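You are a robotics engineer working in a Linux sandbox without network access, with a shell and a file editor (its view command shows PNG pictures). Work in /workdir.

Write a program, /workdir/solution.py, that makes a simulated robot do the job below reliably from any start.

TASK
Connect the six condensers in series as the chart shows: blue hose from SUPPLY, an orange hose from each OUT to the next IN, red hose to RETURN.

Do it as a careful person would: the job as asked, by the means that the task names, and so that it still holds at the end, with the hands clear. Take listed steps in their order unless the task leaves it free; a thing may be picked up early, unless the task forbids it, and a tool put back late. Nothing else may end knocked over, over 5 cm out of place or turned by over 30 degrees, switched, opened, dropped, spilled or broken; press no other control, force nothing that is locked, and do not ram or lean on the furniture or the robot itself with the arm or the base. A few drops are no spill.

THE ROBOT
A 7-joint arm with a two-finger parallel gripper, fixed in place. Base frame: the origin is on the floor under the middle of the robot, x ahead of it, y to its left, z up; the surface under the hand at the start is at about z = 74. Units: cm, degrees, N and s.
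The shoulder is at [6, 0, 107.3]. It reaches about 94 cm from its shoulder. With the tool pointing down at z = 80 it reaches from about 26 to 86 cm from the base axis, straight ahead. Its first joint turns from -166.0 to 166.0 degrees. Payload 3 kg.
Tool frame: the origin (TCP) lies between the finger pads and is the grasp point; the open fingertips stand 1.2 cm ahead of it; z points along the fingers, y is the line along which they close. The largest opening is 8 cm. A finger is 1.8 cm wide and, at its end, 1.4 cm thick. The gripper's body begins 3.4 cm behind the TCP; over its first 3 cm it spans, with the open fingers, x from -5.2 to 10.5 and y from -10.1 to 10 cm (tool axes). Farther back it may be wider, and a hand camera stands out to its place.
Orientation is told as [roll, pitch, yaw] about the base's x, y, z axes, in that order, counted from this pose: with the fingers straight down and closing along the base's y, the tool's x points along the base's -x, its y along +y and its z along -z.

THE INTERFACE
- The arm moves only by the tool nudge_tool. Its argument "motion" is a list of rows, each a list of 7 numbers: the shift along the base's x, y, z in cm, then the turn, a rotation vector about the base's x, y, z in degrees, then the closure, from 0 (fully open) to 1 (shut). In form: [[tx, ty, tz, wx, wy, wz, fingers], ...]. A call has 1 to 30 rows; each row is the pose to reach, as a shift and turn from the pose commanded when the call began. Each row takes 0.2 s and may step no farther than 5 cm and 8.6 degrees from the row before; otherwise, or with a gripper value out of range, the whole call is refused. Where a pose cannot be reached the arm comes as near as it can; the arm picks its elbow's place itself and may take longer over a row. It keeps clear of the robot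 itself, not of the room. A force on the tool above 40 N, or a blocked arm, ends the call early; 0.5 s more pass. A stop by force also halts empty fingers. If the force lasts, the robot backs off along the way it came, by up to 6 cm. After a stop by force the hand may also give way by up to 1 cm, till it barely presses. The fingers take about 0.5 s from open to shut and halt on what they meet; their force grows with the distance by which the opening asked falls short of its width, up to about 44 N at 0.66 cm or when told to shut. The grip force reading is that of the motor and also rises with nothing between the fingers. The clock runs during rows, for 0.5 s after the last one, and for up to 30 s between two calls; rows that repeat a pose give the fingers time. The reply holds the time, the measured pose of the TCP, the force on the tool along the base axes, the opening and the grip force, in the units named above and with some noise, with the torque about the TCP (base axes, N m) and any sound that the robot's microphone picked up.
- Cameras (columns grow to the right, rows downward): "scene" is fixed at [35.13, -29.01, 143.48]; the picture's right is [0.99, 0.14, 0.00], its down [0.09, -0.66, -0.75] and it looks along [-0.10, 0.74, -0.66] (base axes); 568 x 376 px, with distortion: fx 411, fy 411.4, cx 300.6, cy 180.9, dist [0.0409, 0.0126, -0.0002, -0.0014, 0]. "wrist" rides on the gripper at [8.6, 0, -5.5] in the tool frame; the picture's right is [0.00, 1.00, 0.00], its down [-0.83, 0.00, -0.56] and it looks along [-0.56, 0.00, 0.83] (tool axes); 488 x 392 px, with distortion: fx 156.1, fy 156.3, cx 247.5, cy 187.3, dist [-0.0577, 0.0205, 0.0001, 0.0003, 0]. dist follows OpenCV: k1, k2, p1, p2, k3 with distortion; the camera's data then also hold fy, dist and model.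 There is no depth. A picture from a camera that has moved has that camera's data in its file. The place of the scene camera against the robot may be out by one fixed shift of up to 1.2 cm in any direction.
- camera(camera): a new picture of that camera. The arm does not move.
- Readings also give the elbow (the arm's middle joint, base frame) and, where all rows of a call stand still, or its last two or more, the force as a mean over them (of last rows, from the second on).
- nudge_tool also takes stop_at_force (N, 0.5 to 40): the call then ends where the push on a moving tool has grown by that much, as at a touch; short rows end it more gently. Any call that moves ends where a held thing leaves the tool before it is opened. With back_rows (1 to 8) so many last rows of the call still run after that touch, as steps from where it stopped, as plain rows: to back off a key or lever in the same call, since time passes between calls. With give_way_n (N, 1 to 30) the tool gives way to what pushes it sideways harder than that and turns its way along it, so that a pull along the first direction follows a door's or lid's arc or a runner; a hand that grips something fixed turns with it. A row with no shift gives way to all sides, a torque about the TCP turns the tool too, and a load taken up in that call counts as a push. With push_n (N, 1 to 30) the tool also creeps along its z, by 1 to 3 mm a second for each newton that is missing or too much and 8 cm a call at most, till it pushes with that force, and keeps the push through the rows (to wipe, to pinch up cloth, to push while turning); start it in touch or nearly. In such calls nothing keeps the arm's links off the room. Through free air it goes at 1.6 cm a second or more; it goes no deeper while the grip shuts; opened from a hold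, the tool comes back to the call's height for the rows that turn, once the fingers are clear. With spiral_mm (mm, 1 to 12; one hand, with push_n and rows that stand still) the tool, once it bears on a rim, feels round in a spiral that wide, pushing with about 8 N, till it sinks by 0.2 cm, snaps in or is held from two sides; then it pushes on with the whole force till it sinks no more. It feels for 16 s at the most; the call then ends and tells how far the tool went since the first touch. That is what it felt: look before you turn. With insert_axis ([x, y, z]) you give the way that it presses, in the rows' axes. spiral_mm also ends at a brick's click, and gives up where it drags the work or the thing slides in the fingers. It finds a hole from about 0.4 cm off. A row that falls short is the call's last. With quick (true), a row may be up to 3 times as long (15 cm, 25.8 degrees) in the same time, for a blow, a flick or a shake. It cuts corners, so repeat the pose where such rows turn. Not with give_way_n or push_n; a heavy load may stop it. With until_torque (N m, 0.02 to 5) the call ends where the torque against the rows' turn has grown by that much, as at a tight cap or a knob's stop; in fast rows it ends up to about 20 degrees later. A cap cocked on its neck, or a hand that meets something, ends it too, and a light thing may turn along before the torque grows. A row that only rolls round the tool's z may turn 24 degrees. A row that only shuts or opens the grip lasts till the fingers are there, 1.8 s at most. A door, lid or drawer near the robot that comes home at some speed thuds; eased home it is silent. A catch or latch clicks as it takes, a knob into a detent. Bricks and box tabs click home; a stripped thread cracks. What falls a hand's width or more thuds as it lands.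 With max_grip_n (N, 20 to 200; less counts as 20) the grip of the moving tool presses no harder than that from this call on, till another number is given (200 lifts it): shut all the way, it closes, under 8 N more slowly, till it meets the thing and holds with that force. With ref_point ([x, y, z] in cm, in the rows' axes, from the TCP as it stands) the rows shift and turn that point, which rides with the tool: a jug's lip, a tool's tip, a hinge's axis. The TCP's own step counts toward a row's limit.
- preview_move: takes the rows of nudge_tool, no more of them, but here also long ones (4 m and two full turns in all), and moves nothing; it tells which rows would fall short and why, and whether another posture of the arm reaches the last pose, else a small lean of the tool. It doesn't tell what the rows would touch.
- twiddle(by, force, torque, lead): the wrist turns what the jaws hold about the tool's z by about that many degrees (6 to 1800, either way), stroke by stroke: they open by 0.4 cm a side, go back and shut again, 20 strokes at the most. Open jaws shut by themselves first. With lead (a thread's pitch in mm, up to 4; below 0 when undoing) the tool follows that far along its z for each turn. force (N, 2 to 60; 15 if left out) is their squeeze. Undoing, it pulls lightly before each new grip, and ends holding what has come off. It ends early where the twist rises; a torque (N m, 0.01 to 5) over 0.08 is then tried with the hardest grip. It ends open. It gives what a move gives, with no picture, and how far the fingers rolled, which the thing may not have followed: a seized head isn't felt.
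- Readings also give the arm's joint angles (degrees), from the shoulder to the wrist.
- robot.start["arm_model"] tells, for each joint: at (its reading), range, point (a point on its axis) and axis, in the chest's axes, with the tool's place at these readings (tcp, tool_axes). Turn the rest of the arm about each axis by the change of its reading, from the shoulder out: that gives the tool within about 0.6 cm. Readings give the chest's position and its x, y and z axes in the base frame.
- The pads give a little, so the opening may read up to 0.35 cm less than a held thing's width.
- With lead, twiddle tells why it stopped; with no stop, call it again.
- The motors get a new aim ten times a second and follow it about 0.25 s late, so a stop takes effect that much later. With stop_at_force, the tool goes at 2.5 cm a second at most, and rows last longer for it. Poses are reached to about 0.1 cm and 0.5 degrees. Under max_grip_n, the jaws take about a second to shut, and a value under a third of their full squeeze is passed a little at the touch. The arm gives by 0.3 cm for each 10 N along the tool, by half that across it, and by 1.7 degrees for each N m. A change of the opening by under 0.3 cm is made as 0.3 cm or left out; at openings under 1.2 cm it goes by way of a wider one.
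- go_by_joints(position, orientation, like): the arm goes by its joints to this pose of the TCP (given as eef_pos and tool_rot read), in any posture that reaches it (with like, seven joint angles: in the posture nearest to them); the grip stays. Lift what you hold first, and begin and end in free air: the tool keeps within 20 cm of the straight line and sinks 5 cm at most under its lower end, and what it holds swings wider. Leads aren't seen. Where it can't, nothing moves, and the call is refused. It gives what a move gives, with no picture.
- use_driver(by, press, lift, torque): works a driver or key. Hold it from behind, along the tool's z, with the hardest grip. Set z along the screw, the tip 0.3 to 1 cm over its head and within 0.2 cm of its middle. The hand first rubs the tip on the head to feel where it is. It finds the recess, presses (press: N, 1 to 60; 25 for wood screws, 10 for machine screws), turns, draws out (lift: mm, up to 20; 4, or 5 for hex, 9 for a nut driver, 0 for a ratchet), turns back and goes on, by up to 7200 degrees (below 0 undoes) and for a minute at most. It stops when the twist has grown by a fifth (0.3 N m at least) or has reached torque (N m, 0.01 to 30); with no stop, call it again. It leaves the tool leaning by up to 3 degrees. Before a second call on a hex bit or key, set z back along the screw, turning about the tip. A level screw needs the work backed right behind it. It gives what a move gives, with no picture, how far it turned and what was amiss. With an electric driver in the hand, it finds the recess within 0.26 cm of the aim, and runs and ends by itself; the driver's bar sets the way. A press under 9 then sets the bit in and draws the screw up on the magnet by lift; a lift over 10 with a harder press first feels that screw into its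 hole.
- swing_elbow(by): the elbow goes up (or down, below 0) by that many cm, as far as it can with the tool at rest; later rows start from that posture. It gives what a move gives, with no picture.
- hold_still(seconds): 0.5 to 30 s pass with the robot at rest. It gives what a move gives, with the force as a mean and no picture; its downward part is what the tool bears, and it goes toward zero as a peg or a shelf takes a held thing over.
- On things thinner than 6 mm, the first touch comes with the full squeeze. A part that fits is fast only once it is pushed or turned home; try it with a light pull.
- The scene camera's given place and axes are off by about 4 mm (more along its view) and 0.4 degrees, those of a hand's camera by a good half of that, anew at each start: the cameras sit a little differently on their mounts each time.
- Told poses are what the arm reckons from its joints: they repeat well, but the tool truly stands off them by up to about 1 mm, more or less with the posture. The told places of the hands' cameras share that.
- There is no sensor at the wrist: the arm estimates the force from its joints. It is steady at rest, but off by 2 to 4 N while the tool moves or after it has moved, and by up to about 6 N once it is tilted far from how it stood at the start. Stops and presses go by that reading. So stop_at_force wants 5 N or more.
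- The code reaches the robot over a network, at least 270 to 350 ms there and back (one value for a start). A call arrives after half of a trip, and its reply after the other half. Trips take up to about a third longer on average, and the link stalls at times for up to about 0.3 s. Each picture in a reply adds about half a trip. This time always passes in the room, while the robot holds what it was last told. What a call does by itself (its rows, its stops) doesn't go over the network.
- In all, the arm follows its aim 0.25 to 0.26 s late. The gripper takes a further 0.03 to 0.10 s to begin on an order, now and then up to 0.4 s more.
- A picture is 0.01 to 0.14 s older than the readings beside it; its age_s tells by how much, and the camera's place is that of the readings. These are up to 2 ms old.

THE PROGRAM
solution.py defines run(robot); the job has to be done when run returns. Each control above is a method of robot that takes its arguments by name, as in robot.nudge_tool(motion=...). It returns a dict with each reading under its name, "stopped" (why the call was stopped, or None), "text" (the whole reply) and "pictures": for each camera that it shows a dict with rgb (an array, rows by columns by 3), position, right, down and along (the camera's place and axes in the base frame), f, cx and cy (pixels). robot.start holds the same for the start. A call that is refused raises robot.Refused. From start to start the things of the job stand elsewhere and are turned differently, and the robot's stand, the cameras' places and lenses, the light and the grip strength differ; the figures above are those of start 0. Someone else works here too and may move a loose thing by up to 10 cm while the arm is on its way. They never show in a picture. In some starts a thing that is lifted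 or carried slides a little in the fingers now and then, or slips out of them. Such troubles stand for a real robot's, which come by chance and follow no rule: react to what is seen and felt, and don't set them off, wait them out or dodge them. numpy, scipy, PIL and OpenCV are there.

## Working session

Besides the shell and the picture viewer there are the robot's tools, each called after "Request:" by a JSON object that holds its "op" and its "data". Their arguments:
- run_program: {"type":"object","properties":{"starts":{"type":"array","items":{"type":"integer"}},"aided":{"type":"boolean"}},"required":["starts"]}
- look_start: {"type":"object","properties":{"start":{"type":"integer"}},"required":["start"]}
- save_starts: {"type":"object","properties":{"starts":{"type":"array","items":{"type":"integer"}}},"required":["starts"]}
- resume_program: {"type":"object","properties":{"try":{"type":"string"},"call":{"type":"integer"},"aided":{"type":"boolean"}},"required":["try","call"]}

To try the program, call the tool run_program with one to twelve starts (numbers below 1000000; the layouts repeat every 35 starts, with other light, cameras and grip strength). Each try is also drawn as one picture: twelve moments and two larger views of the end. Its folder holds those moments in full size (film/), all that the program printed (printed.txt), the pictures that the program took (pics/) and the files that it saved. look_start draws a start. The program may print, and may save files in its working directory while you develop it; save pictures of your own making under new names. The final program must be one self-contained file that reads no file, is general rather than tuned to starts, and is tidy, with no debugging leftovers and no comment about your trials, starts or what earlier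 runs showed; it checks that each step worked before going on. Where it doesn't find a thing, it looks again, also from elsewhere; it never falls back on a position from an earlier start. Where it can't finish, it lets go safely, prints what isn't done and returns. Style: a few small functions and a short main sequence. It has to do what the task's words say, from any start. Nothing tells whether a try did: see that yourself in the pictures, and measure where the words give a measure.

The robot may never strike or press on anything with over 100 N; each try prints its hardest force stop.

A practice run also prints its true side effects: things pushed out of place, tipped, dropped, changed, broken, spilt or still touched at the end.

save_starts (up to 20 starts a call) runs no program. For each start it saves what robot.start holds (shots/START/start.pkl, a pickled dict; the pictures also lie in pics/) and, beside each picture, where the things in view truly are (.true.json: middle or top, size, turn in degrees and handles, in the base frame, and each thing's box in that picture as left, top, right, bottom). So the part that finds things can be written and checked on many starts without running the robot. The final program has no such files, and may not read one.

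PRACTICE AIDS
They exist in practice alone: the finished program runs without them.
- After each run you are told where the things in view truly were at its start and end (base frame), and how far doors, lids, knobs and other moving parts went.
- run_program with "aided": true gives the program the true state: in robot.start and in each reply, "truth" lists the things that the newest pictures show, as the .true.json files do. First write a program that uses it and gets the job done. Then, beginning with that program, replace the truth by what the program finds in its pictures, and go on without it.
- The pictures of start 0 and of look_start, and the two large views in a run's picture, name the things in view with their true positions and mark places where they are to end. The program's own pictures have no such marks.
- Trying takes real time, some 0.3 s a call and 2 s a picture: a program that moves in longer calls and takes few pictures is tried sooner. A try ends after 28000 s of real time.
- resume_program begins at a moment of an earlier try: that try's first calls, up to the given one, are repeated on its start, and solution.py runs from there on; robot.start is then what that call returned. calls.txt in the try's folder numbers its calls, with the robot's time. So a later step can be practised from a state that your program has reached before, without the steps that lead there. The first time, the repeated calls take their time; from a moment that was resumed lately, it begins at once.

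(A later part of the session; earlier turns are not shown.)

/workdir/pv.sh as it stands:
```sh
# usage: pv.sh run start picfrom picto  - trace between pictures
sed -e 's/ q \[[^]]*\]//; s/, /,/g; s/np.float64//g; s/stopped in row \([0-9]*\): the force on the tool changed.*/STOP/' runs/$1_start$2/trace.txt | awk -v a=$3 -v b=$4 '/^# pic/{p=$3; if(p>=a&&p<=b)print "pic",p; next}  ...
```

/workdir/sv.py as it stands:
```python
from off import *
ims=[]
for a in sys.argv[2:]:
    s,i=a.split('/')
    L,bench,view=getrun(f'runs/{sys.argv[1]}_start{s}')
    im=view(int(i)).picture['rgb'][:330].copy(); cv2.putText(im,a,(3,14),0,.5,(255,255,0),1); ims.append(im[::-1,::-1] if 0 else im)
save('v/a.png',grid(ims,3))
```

View /workdir/v/a.png

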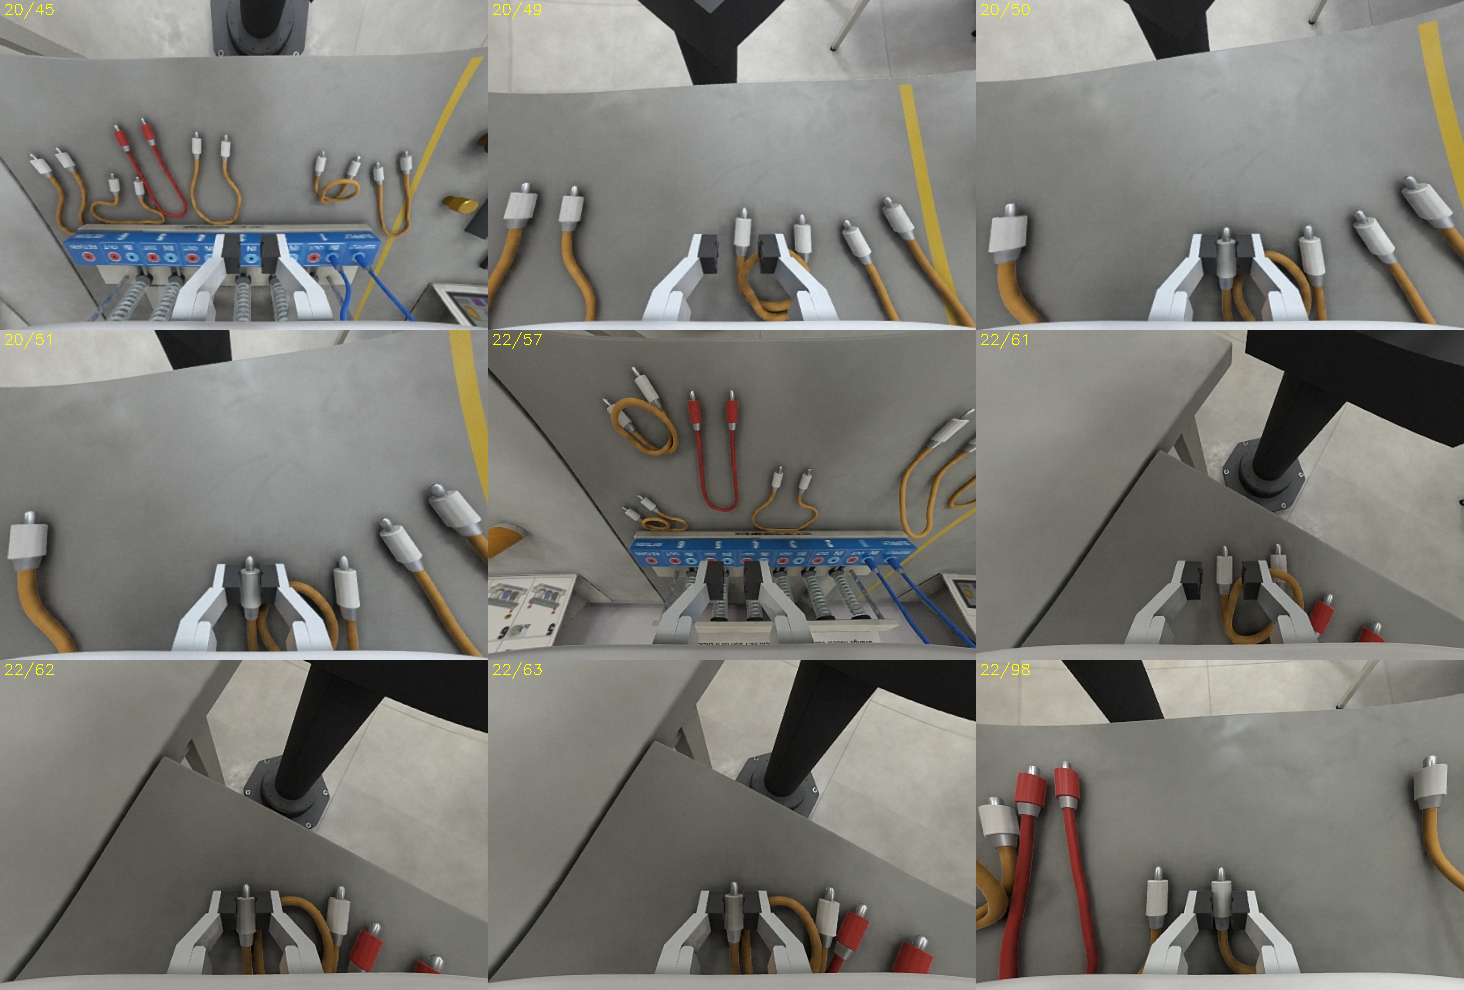

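```bash
cd /workdir && W=130 sh pv.sh 023 11 49 53 | grep -v '^# choices' | tail -n +22 | head -70; python sv.py 023 11/47 11/50 11/51 11/52 11/67 11/68 11/69 11/70 11/71
```

```text
t 557.5 [9.55,-9.4,4.55] e 0.08 0.1 F [2,3,1] g 1.18 43  
t 560.3 [7.79,-0.42,4.45] e 0.11 0.0 F [1,1,1] g 1.18 43  
pic 53
# in hand [0.08,-0.18,0.62] [0.69,-0.0,0.72] -> [0.07,-0.22,0.62] 44.83 2.04
t 562.1 [7.6,-0.4,3.52] e 0.09 0.2 F [1,3,0] g 1.18 43  
t 563.6 [7.77,-0.38,3.09] e 0.14 0.2 F [1,2,2] g 1.18 42  
t 566.9 [7.62,-0.54,2.41] e 0.53 0.6 F [2,1,15] g 1.18 43  
# poke [0.0,0.0,0.0] [-0.06,-0.1,-0.09]
t 568.3 [7.66,-0.46,2.84] e 0.11 0.2 F [1,3,-1] g 1.18 43  
t 569.5 [7.66,-0.73,2.91] e 0.04 0.2 F [2,1,0] g 1.18 42  
t 572.6 [7.67,-0.59,2.31] e 0.49 0.5 F [0,6,8] g 1.18 42  
# poke [0.0,-0.3,0.0] [-0.02,-0.15,-0.13]
t 574.0 [7.74,-0.81,2.9] e 0.11 0.4 F [4,3,0] g 1.18 42  
t 575.7 [7.62,-0.06,2.8] e 0.11 0.2 F [1,2,0] g 1.18 43  
t 578.8 [7.65,-0.11,2.55] e 0.81 0.7 F [2,3,17] g 1.18 42  
# poke [0.0,0.3,0.0] [-0.04,0.32,0.21]
t 580.4 [7.69,-0.22,3.12] e 0.09 0.5 F [1,2,-1] g 1.18 43  
t 581.6 [7.8,-0.38,3.12] e 0.08 0.3 F [2,1,1] g 1.18 42  
t 584.7 [7.87,-0.37,2.53] e 0.56 0.6 F [2,1,15] g 1.18 43  
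# poke [0.15,0.0,0.0] [0.19,0.07,-0.05]
t 586.1 [7.91,-0.36,3.02] e 0.11 0.4 F [1,3,1] g 1.18 42  
t 587.6 [7.69,0.11,3.0] e 0.08 0.2 F [2,2,1] g 1.18 43  
t 590.6 [7.66,0.13,2.53] e 0.57 0.3 F [0,1,12] g 1.18 43  
# poke [0.0,0.6,0.0] [-0.03,0.56,-0.03]
t 592.1 [7.66,0.1,3.13] e 0.10 0.1 F [0,2,-1] g 1.18 42  
t 593.9 [7.73,-0.96,3.03] e 0.09 0.4 F [0,4,0] g 1.18 43  
t 596.9 [7.65,-1.0,2.54] e 0.58 0.6 F [3,2,13] g 1.18 43  
# poke [0.0,-0.6,0.0] [-0.03,-0.56,-0.02]
t 598.5 [7.61,-1.05,3.13] e 0.10 0.5 F [1,2,0] g 1.18 43  
t 600.7 [7.71,0.44,3.04] e 0.05 0.2 F [-1,2,1] g 1.18 43  
t 603.8 [7.68,0.52,2.53] e 0.56 0.5 F [1,1,13] g 1.18 43  
# poke [0.0,0.9,0.0] [-0.0,0.95,-0.04]
t 605.3 [7.69,0.53,3.08] e 0.07 0.2 F [1,3,0] g 1.18 43  
t 606.5 [7.67,0.74,3.04] e 0.04 0.2 F [0,1,1] g 1.18 43  
t 609.6 [7.67,0.73,2.54] e 0.58 0.4 F [2,1,15] g 1.18 42  
# poke [0.0,1.2,0.0] [-0.01,1.16,-0.02]
t 611.0 [7.65,0.74,3.03] e 0.06 0.2 F [-1,2,0] g 1.18 42  
t 613.5 [7.71,-1.27,3.09] e 0.08 0.2 F [-2,4,0] g 1.18 43  
t 616.5 [7.65,-1.32,2.53] e 0.56 0.3 F [2,1,11] g 1.18 42  
# poke [0.0,-0.9,0.0] [-0.03,-0.89,-0.04]
t 618.0 [7.69,-1.38,3.07] e 0.05 0.2 F [0,3,2] g 1.18 42  
t 619.9 [7.39,-0.46,3.08] e 0.04 0.4 F [0,1,0] g 1.18 42  
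t 622.9 [7.38,-0.46,2.53] e 0.57 0.4 F [3,0,14] g 1.18 43  
# poke [-0.3,0.0,0.0] [-0.3,-0.02,-0.03]
t 624.4 [7.39,-0.45,2.99] e 0.07 0.2 F [0,2,0] g 1.18 43  
t 626.1 [7.34,-0.44,4.87] e 0.09 0.1 F [0,1,0] g 1.18 43  
t 629.0 [7.72,-5.22,0.98] e 0.06 0.3 F [0,3,1] g 1.18 42  
t 630.4 [7.73,-5.21,0.99] e 0.01 0.2 F [1,3,2] g 2.0 0  
t 632.6 [7.77,-13.1,2.17] e 0.05 0.3 F [0,4,2] g 2.0 0  
t 634.1 [7.75,-13.18,12.01] e 0.08 0.1 F [1,4,1] g 1.29 0  
t 636.1 [-11.96,-12.89,12.05] e 0.13 0.1 F [1,2,1] g 1.29 0  
t 637.4 [-12.07,-10.58,7.45] e 0.12 0.2 F [1,3,2] g 1.29 0  
t 638.6 [-12.0,-10.43,7.46] e 0.08 0.2 F [1,3,2] g 1.29 0  
```

View /workdir/v/a.png

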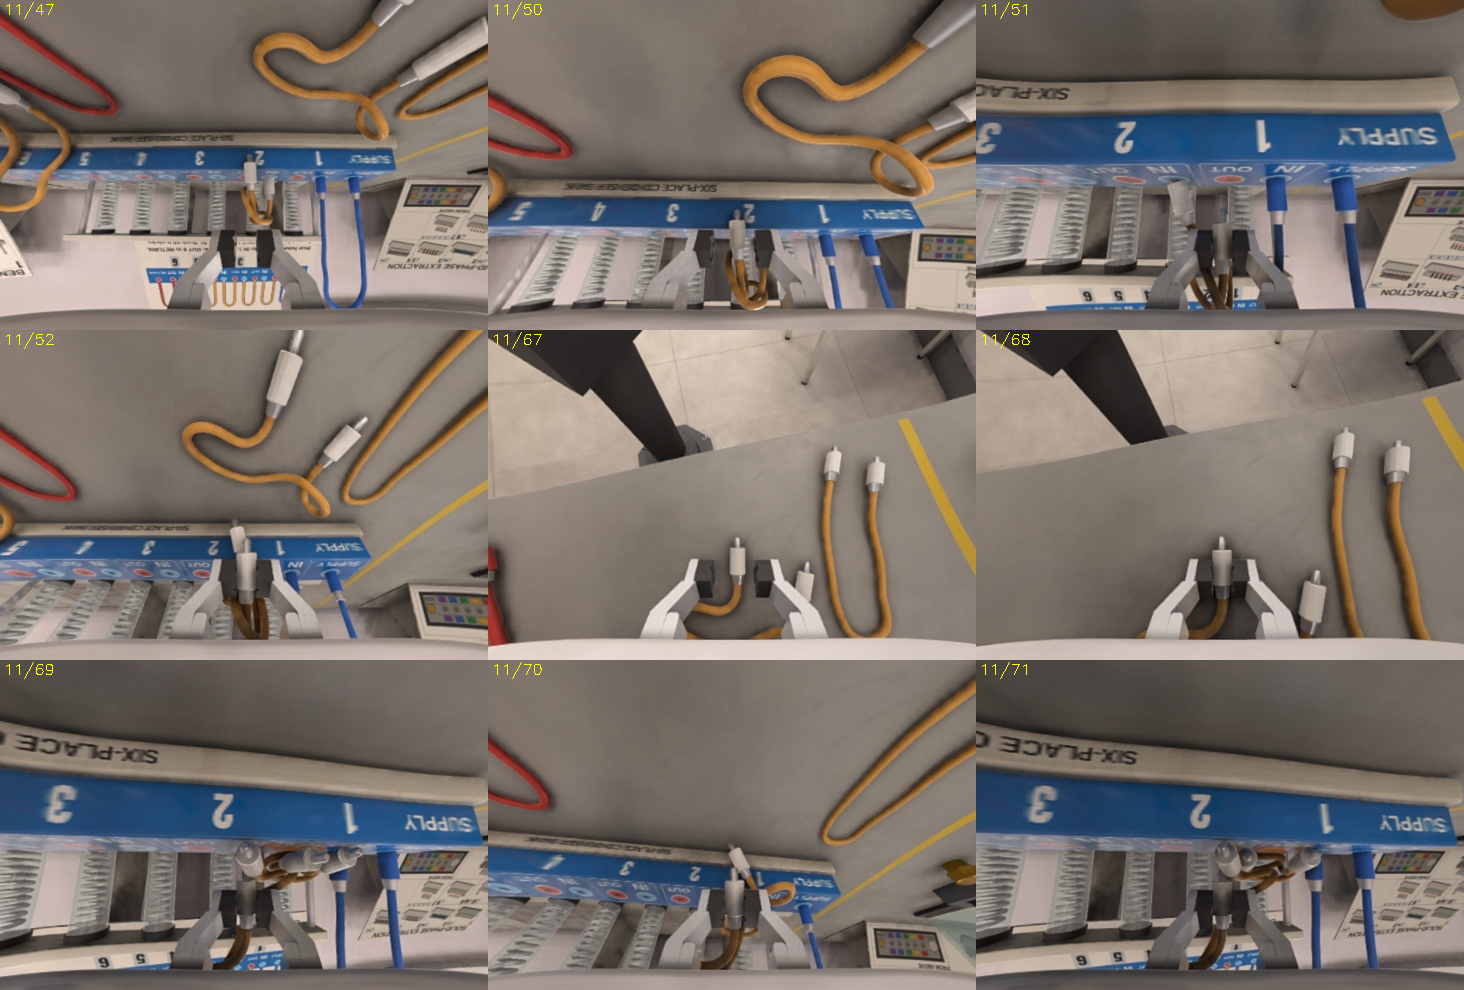

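```bash
cd /workdir && wc -l src/*.py && cat src/a_core.py src/b_arm.py
```

```text
  206 src/a_core.py
  159 src/b_arm.py
  269 src/c_see.py
  148 src/d_plan.py
  427 src/e_act.py
   30 src/z_debug.py
 1239 total
"""Connect six condensers in series: blue hose, five orange hoses, red hose."""
from collections import namedtuple
from contextlib import suppress
from itertools import combinations, product

import cv2
import numpy as np
from scipy.optimize import least_squares
from scipy.spatial import cKDTree
from scipy.spatial.transform import Rotation

UP = np.array([0.0, 0.0, 1.0])
TOOL_DOWN = np.diag([-1.0, 1.0, -1.0])
TABLE = 74.0
PORT_HEIGHT = 4.8
PORTS = np.array([0] + [4.7 + 7 * k + d for k in range(6) for d in (0, 3.2)] + [47.6])
PORT_NAMES = ["SUPPLY", *(f"{side} {k}" for k in range(1, 7) for side in ("IN", "OUT")), "RETURN"]
HOSE_LENGTH, STEP = 29.6, 0.78
LYING = 0.65 - PORT_HEIGHT
MANIFOLD = np.array([[-3, -3.1, -PORT_HEIGHT], [50.7, 2, 0]])
# Boxes that the hand keeps out of: manifold, table, base plate, condenser rack, chart, the neighbours' things.
SOLIDS = np.array([MANIFOLD, [[-99, -99, -99], [99, 99, -PORT_HEIGHT]], [[-3.5, -3.6, -9], [51.2, 12, -2.9]],
                   [[-3, 6, -9], [51, 14, 9.8]], [[-9, 16, -9], [60, 40, 35]],
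                   [[-99, -24, -9], [-13.5, 0, -0.6]], [[-99, -30, -9], [-21, 40, 6]], [[73, -12, -9], [99, 40, 12]]])
POSTS = np.array([[[-0.6, -0.3, 0], [48.2, 0.3, 2.5]]])
TILTS = [44, 48, 51, 54, 38]
# Places at which to feel for a port, around the expected one.
POKES = np.array([(0, 0), (0, -0.3), (0, 0.3), (0.15, 0), (0, 0.6), (0, -0.6), (0, 0.9), (0, 1.2), (0, -0.9), (-0.3, 0)])
# What a pixel shows: a hose colour, white, anything but the hand, anything but the hand or an orange hose.
ORANGE, RED, BLUE, WHITE, CLEAR, UNCOVERED = range(6)
HUES = {ORANGE: (61, 17), RED: (4, 22), BLUE: (-124, 18)}

# Points on a coupling: distance from the sleeve's middle toward the tip, radius, degrees from the camera's side.
FACES = np.array([(s, 0.65, a) for s in (-0.75, 0, 0.75) for a in (-42, 0, 42)] + [(-1.55, 0.42, 0), (-2.3, 0.3, 0), (-2.8, 0, 0)])
SIDES = np.array([(s, r, a) for s, r in ((-0.8, 0.65), (-0.3, 0.65), (0.3, 0.65), (0.8, 0.65), (-1.55, 0.42), (1.6, 0.22), (-2.3, 0.3))
                  for a in (-90, 90)])
RIMS = np.array([(s, 0.65, a) for s in (1.1, -1.1) for a in (-50, 50)] + [(-1.9, 0.3, 0)])
SLEEVE = np.array([(s, 0.62, a) for a in (-35, 0, 35) for s in np.linspace(-0.8, 0.8, 5)])
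CUE_WEIGHTS = np.r_[[1] * 9, 2, 2, 1.5, [1] * 8, [0.5] * 6, [1.5] * 5]
# Its exact outline: flanks (distance, offset across), steps (the same, outer and inner radius), the round tip.
FLANKS = np.array([(s, side * r) for side in (-1, 1) for s, r in (
    (-1.7, 0.41), (-1.37, 0.46), (-0.8, 0.605), (-0.4, 0.605), (0.3, 0.605), (0.6, 0.605), (0.9, 0.605), (1.35, 0.27), (1.65, 0.27))])
STEPS = np.array([(s, side * x, outer, inner) for side in (-1, 1) for s, outer, inner, offsets in (
    (1.07, 0.605, 0.27, (0.08, 0.4, 0.5)), (-1.07, 0.605, 0.5, (0.11, 0.33, 0.54)), (-1.93, 0.37, 0.3, (0.07, 0.2))) for x in offsets])
TIP = np.array([(np.sin(a), np.cos(a)) for a in np.radians([-45, -15, 15, 45])])

Coupling = namedtuple("Coupling", "colour centre axis score")
Hose = namedtuple("Hose", "colour ends line")
Grasp = namedtuple("Grasp", "cost point frame way opening on_table")


def unit(v):
    v = np.asarray(v, float)
    return v / np.maximum(np.linalg.norm(v, axis=-1, keepdims=True), 1e-9)


def ramp(x, zero, one):
    return np.clip((x - zero) / (one - zero), 0, 1)


def turn(axis, degrees):
    return Rotation.from_rotvec(unit(axis) * degrees, degrees=True).as_matrix()


def angle(a, b):
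    return np.degrees(np.arccos(np.clip(np.sum(unit(a) * unit(b), -1), -1, 1)))


class Bench:
    """The manifold's frame: x along the ports from SUPPLY, y toward the condensers, z up from their faces."""

    def __init__(self, origin, yaw):
        self.origin, self.yaw, self.axes = np.array(origin, float), yaw, turn(UP, yaw)

    def to_base(self, points):
        return np.asarray(points) @ self.axes.T + self.origin

    def from_base(self, points):
        return (np.asarray(points) - self.origin) @ self.axes


class View:
    """A picture with its camera; `mount` corrects the told place, `bench` sets the frame."""

    def __init__(self, picture, bench=None, mount=np.zeros(6)):
        self.picture = picture
        self.rgb = cv2.GaussianBlur(picture["rgb"].astype(np.float32), (0, 0), 0.5)
        self.log = np.log(picture["rgb"].astype(np.float32) + 10)
        tint = self.log[:300] - self.log[:300].mean(2, keepdims=True)
        self.log -= np.median(tint.reshape(-1, 3), 0)
        self.place(bench, mount)
        r, g, b = cv2.split(cv2.GaussianBlur(self.log, (0, 0), 0.5))
        hue, strength = np.degrees(np.arctan2(g - b, r - g)), np.hypot(g - b, r - g)
        paints = [ramp(strength, 0.2, 0.55) * ramp(abs(hue - mid), span, span - 7) for mid, span in HUES.values()]
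        white = ramp(strength, 0.35, 0.15) * ramp(g - np.median(g[:300]), -0.7, -0.1)
        self.paint = np.dstack(paints + [white, np.ones_like(g), 1 - 0.85 * paints[ORANGE]]).astype(np.float32)

    def hide_hand(self, at, frame, gap):
        """Mark the part of the picture that the gripper covers."""
        clear = np.ones(self.log.shape[:2], np.uint8)
        parts = [[(x, y, z) for x in (-3, 2.7) for y in (-10, -5, 0, 5, 10) for z in (-3.4, -4)]]
        for side in (-1, 1):
            parts.append([(x, side * (gap / 2 + y), z) for x in (-1.05, 1.05)
                          for y, z in ((-0.1, 1.3), (1.5, 1.3), (0.3, -3.4), (2.9, -2), (2.9, -3.4))])
        for part in parts:
            cv2.fillConvexPoly(clear, cv2.convexHull(self.pixels(at + np.array(part) @ frame.T).astype(np.int32)), 0)
        self.paint *= clear[..., None]
        return self

    def place(self, bench, mount):
        told = np.array([self.picture[k] for k in ("right", "down", "along")], float)
        self.axes = Rotation.from_rotvec(mount[3:], degrees=True).as_matrix() @ told
        self.eye = self.picture["position"] + mount[:3] @ told
        if bench is not None:
            self.axes, self.eye = self.axes @ bench.axes, bench.from_base(self.eye)
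        return self

    def pixels(self, points):
        p = self.picture
        k1, k2, p1, p2, k3 = p.get("dist", np.zeros(5))
        c = ((points - self.eye) @ self.axes.T).astype(points.dtype)
        depth = np.maximum(c[..., 2], 0.3 * np.hypot(c[..., 0], c[..., 1]) + 1e-6)
        x, y = c[..., 0] / depth, c[..., 1] / depth
        r = x * x + y * y
        gain = 1 + r * (k1 + r * (k2 + r * k3))
        return np.stack([p["f"] * (x * gain + 2 * p1 * x * y + p2 * (r + 2 * x * x)) + p["cx"],
                         p.get("fy", p["f"]) * (y * gain + p1 * (r + 2 * y * y) + 2 * p2 * x * y) + p["cy"]], -1)

    def sample(self, image, points):
        """The image's values where the points show; zero outside the picture."""
        at = self.pixels(points).astype(np.float32).reshape(-1, 2)
        rows = np.pad(at, ((0, 1024 - len(at) % 1024), (0, 0))).reshape(-1, 1024, 2)
        got = cv2.remap(image, rows, None, cv2.INTER_LINEAR)
        return got.reshape(-1, *image.shape[2:])[:len(at)].reshape(*points.shape[:-1], *image.shape[2:])


def plane(xs, ys, z):
    x, y = np.meshgrid(xs, ys)
    return np.dstack([x, y, np.full(x.shape, float(z))])


def find_manifold(pictures):
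    """Rough frame of the blue bar with its seven red ports, or None."""
    cells = np.arange(-100, 100, 0.4)
    top = plane(cells, cells, TABLE + PORT_HEIGHT)
    blue = red = 0
    for view in map(View, pictures):
        r, g, b = cv2.split(view.log)
        bluish = view.sample(np.clip((b - r) / 0.5, 0, 1), top)
        warm = view.sample(r - g, top)
        spots = cv2.GaussianBlur(warm, (0, 0), 1.2) - cv2.GaussianBlur(warm, (0, 0), 4)
        blue, red = np.maximum(blue, bluish), red + np.clip(spots / 0.3, -1, 1) * cv2.blur(bluish, (11, 11))
    x, y = np.meshgrid(*[np.arange(-75, 76) * 0.4] * 2)
    best = (0.0, None)
    for yaw in np.arange(-180, 180, 1.5):
        along, back = turn(UP, yaw).T[:2]
        u, n = x * along[0] + y * along[1], x * back[0] + y * back[1]
        bar = (abs(u) < 26.8) & (abs(n + 0.6) < 2.5)
        rim = (abs(u) < 30) & (abs(n + 0.6) < 7) & ~bar
        dots = np.hypot(abs(u[..., None] + PORTS[-1] / 2 - PORTS[[2, 4, 6, 8, 10, 12, 13]]).min(-1), n) < 0.6
        score = np.maximum(cv2.filter2D(blue, -1, bar / bar.sum() - rim / rim.sum()), 0)
        score *= cv2.filter2D(red, -1, dots / dots.sum()) * (top @ back > 30) * (np.hypot(*top.T[:2]).T < 95)
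        at = np.unravel_index(score.argmax(), score.shape)
        if score[at] > best[0]:
            best = (score[at], Bench(top[at] - PORTS[-1] / 2 * along, yaw))
    note('manifold score', best[0])  # DEBUG
    return best[1] if best[0] > 0.05 else None


def spot_port(view, port, reach):
    """The pixel at which a port's ring shows, sought within `reach` of its expected place, or None."""
    step = 0.05
    ring = np.hypot(*np.meshgrid(*[np.arange(-27, 28) * step] * 2))
    pattern = (ring < 1.06) * (1.0 if port % 2 == 0 and port or port == 13 else 0.6)
    pattern[(ring > 0.92) & (ring < 1.06)], pattern[ring < 0.28] = 1.1, 0
    cells = np.arange(-27 - int(reach / step), 28 + int(reach / step)) * step
    patch = view.sample(view.picture["rgb"][..., 0].astype(np.float32), plane(PORTS[port] + cells, cells, 0))
    match = cv2.matchTemplate(patch, cv2.GaussianBlur(pattern.astype(np.float32), (0, 0), 1.6), cv2.TM_CCOEFF_NORMED)
    i, j = np.unravel_index(match.argmax(), match.shape)
    if match[i, j] < 0.8 or patch.min() == 0 or not (0 < i < len(match) - 1 and 0 < j < len(match) - 1):
        return None
    peak = [(m[0] - m[2]) / (2 * (m[0] - 2 * m[1] + m[2]) - 1e-9) for m in (match[i, j - 1:j + 2], match[i - 1:i + 2, j])]
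    return view.pixels(np.array([PORTS[port] + cells[j + 27] + peak[0] * step, cells[i + 27] + peak[1] * step, 0]))


def calibrate(views, bench):
    """Fit the manifold's frame and the wrist camera's true mount to the port rings in all views."""
    x = np.r_[bench.origin, bench.yaw, np.zeros(6)]
    for reach in (1.5, 0.6, 0.3):
        seen = []
        for view in views:
            view.place(Bench(x[:3], x[3]), x[4:])
            spots = {k: spot_port(view, k, reach) for k in range(14) if np.linalg.norm([PORTS[k], 0, 0] - view.eye) < 30}
            spots = {k: s for k, s in spots.items() if s is not None}
            if spots:
                seen.append((view, np.outer(PORTS[list(spots)], [1, 0, 0]), np.array(list(spots.values()))))
        if sum(len(s[1]) for s in seen) < 2 * len(views):
            return None

        def misfit(x):
            errors = [(v.place(Bench(x[:3], x[3]), x[4:]).pixels(p) - s).ravel() for v, p, s in seen]
            return np.concatenate(errors + [x[4:] / 0.25 * 0.3])

        x = least_squares(misfit, x, loss="soft_l1", f_scale=0.5).x
    note('calib', [len(s[1]) for s in seen], x.round(3).tolist(), 'rms', np.sqrt(np.mean(misfit(x)[:-6] ** 2)).round(3))  # DEBUG
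    return Bench(x[:3], x[3]), x[4:]


def hand_frame(pitch, yaw=0.0):
    """Tool axes in the bench frame, camera on the robot's side; pitch > 0 points the fingers away from the robot."""
    return turn(UP, yaw) @ turn([1, 0, 0], pitch) @ np.array([[0.0, -1, 0], [-1, 0, 0], [0, 0, -1]])


def between(start, stops, step, swivel):
    """Poses from the start through the stops (points or (point, frame) pairs), at most these cm and degrees apart."""
    path = [start]
    for stop in stops:
        (p0, r0), (p1, r1) = path[-1], stop if isinstance(stop, tuple) else (stop, path[-1][1])
        spin = Rotation.from_matrix(r1 @ r0.T).as_rotvec()
        count = int(max(np.linalg.norm(p1 - p0) / step, np.degrees(np.linalg.norm(spin)) / swivel)) + 1
        path += [(p0 + (p1 - p0) * s, Rotation.from_rotvec(spin * s).as_matrix() @ r0) for s in np.arange(1, count + 1) / count]
    return path[1:]


class Joints:
    """The arm's kinematics in the base frame; `swing` is how far the elbow stands out to the left of straight up."""

    def __init__(self, start):
        model, chest = start["arm_model"], np.array(start["chest position"])
        self.axes, self.points, self.zero = np.array(model["axis"]), model["point"] + chest, np.array(model["at"])
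        self.tcp, self.tool, self.limits = model["tcp"] + chest, np.transpose(model["tool_axes"]), np.transpose(model["range"])

    def pose(self, angles):
        """The tool's place and axes, and the swing."""
        spin, shift, points = np.eye(3), np.zeros(3), []
        for axis, point, by in zip(self.axes, self.points, np.radians(angles - self.zero)):
            points.append(spin @ point + shift)
            spin = spin @ cv2.Rodrigues(axis * by)[0]
            shift = points[-1] - spin @ point
        (x, y, z), upper = unit(points[5] - points[1]), points[3] - points[1]
        swing = np.arctan2(upper @ [-y, x, 0], upper @ [-x * z, -y * z, 1 - z * z])
        return spin @ self.tcp + shift, spin @ self.tool, np.degrees(swing)

    def solve(self, point, frame, swing):
        """The joint angles for a pose."""
        def miss(angles):
            at, axes, out = self.pose(angles)
            return np.r_[at - point, 30 * cv2.Rodrigues(axes @ frame.T)[0][:, 0], 0.2 * (out - swing)]

        bearing, heading = np.degrees(np.arctan2([point[1], -frame[1, 1]], [point[0] - self.points[0, 0], -frame[0, 1]]))
        side = swing / 60
        guess = [bearing + 70 * side, 55 * abs(side), -75 * side, 125, 60 * side, 70, bearing - heading - 90 - 42 * side]
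        return np.clip(least_squares(miss, guess, method="lm", max_nfev=120).x, *self.limits)


class Arm:
    """The robot, driven in the bench frame."""

    def __init__(self, robot):
        self.robot, self.bench, self.mount, self.reply = robot, Bench([0, 0, 0], 0), np.zeros(6), robot.start
        self.opening, self.held, self.aim, self.clicks, self.pops = robot.start["finger_gap"], None, None, 0, 0
        self.joints = Joints(robot.start)

    @property
    def swing(self):
        """Where the elbow belongs: well out to one side, so that the wrist can tilt far enough over all the ports."""
        x, y, _ = self.bench.to_base([24, -14, 0])
        return 63 if y < 0.52 * x else -63

    @property
    def at(self):
        return self.bench.from_base(self.reply["eef_pos"])

    @property
    def frame(self):
        return self.bench.axes.T @ Rotation.from_euler("xyz", self.reply["tool_rot"], degrees=True).as_matrix() @ TOOL_DOWN

    @property
    def gap(self):
        return self.reply["finger_gap"]

    def rows(self, start, poses):
        grip = float(np.clip(1 - self.opening / 8, 0, 1))
        return [[*map(float, self.bench.axes @ (p - start[0])),
                 *map(float, self.bench.axes @ Rotation.from_matrix(r @ start[1].T).as_rotvec(degrees=True)), grip] for p, r in poses]

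    def go(self, *stops, opening=None, step=3.5, rest=0, **options):
        """Move through stops, each a point or a (point, frame) pair; True if the hand got there."""
        self.opening = self.opening if opening is None else opening
        path, self.aim = [self.aim or (self.at, self.frame)], None
        path += between(path[0], stops or [self.at], step, 7.5)
        path += path[-1:] * rest
        for first in range(0, len(path) - 1, 30):
            poses = path[first + 1:first + 31]
            self.reply = self.robot.nudge_tool(motion=self.rows(path[first], poses), **options)
            self.listen(self.reply)
            trace(self, poses[-1])  # DEBUG
            if self.reply["stopped"] or np.linalg.norm(self.at - poses[-1][0]) > 1.5 or angle(self.frame.T, poses[-1][1].T).max() > 6:
                return False
        return True

    def press(self, point, frame):
        """Aim slowly at a pose that something may be in the way of; False if the push became too hard."""
        free = self.go((point, frame), step=0.13, rest=2)
        self.aim = (point, frame) if free else None
        return free

    def grip(self):
        """Shut the fingers gently, and squeeze only if what they meet is as wide as a coupling; True if it is."""
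        self.go(opening=0, max_grip_n=20)
        if 0.9 < self.gap < 1.45:
            self.go(max_grip_n=200)
        return 0.9 < self.gap < 1.35

    def listen(self, reply):
        """Count the clicks of couplings that go home and the pops of those that come out."""
        self.clicks += str(reply.get("heard")).count("snap")
        self.pops += str(reply.get("heard")).count("pop")

    def reaches(self, point, frame):
        reply = self.robot.preview_move(motion=self.rows((self.at, self.frame), [(point, frame)]))
        note('short', reply['text'][:190]) if "would fall short" in reply else None  # DEBUG
        return "would fall short" not in reply or "another posture of the arm reaches" in reply["text"]

    def set_elbow(self, point, frame, swing):
        """Go to a pose nearby by the joints, with the elbow swung out this far."""
        place, axes = self.bench.to_base(point), self.bench.axes @ frame
        turned = Rotation.from_matrix(axes @ TOOL_DOWN).as_euler("xyz", degrees=True)
        with suppress(self.robot.Refused):
            self.reply = self.robot.go_by_joints(position=place.tolist(), orientation=turned.tolist(),
                                                 like=self.joints.solve(place, axes, swing).tolist())
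            self.listen(self.reply)
        note('EV J%d>%d' % (swing, self.joints.pose(self.reply["joint angles"])[2]))  # DEBUG
        trace(self, (point, frame))  # DEBUG

    def cross(self, *stops, **options):
        """Move through free air in legs, and put the elbow back whenever it has strayed; False if something was in the way."""
        for pose in between((self.at, self.frame), stops, 22, 60):
            arrived = self.go(pose, **options)
            if self.reply["stopped"]:
                return False
            off = self.joints.pose(self.reply["joint angles"])[2] - self.swing
            if not arrived or abs(off) > 22:
                for rest in np.linspace(off, 0, int(abs(off) / 35) + 2)[1:]:
                    self.set_elbow(*pose, self.swing + rest)
        return True

    def travel(self, point, frame, **options):
        """Go to a pose by way of the free air in front of the manifold; True if the hand got there."""
        point = np.array(point, float)
        lane = [np.array([p[0], min(p[1], -13), max(p[2], 12)]) for p in (self.at, point)]
        if np.linalg.norm(point - self.at) > 12 or angle(frame[:, 2], self.frame[:, 2]) > 40:
            self.cross(lane[0], (lane[1], frame), **options)
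        return self.go((point, frame), **options)

    def look(self, hide_hand=True):
        shot = self.robot.camera(camera="wrist")
        self.listen(shot)
        keep(self, shot)  # DEBUG
        view = View(shot["pictures"]["wrist"], self.bench, self.mount)
        return view.hide_hand(self.at, self.frame, self.gap) if hide_hand else view

    def look_from(self, point, frame):
        self.cross((np.array(point, float), frame), rest=1)
        return self.look()
```

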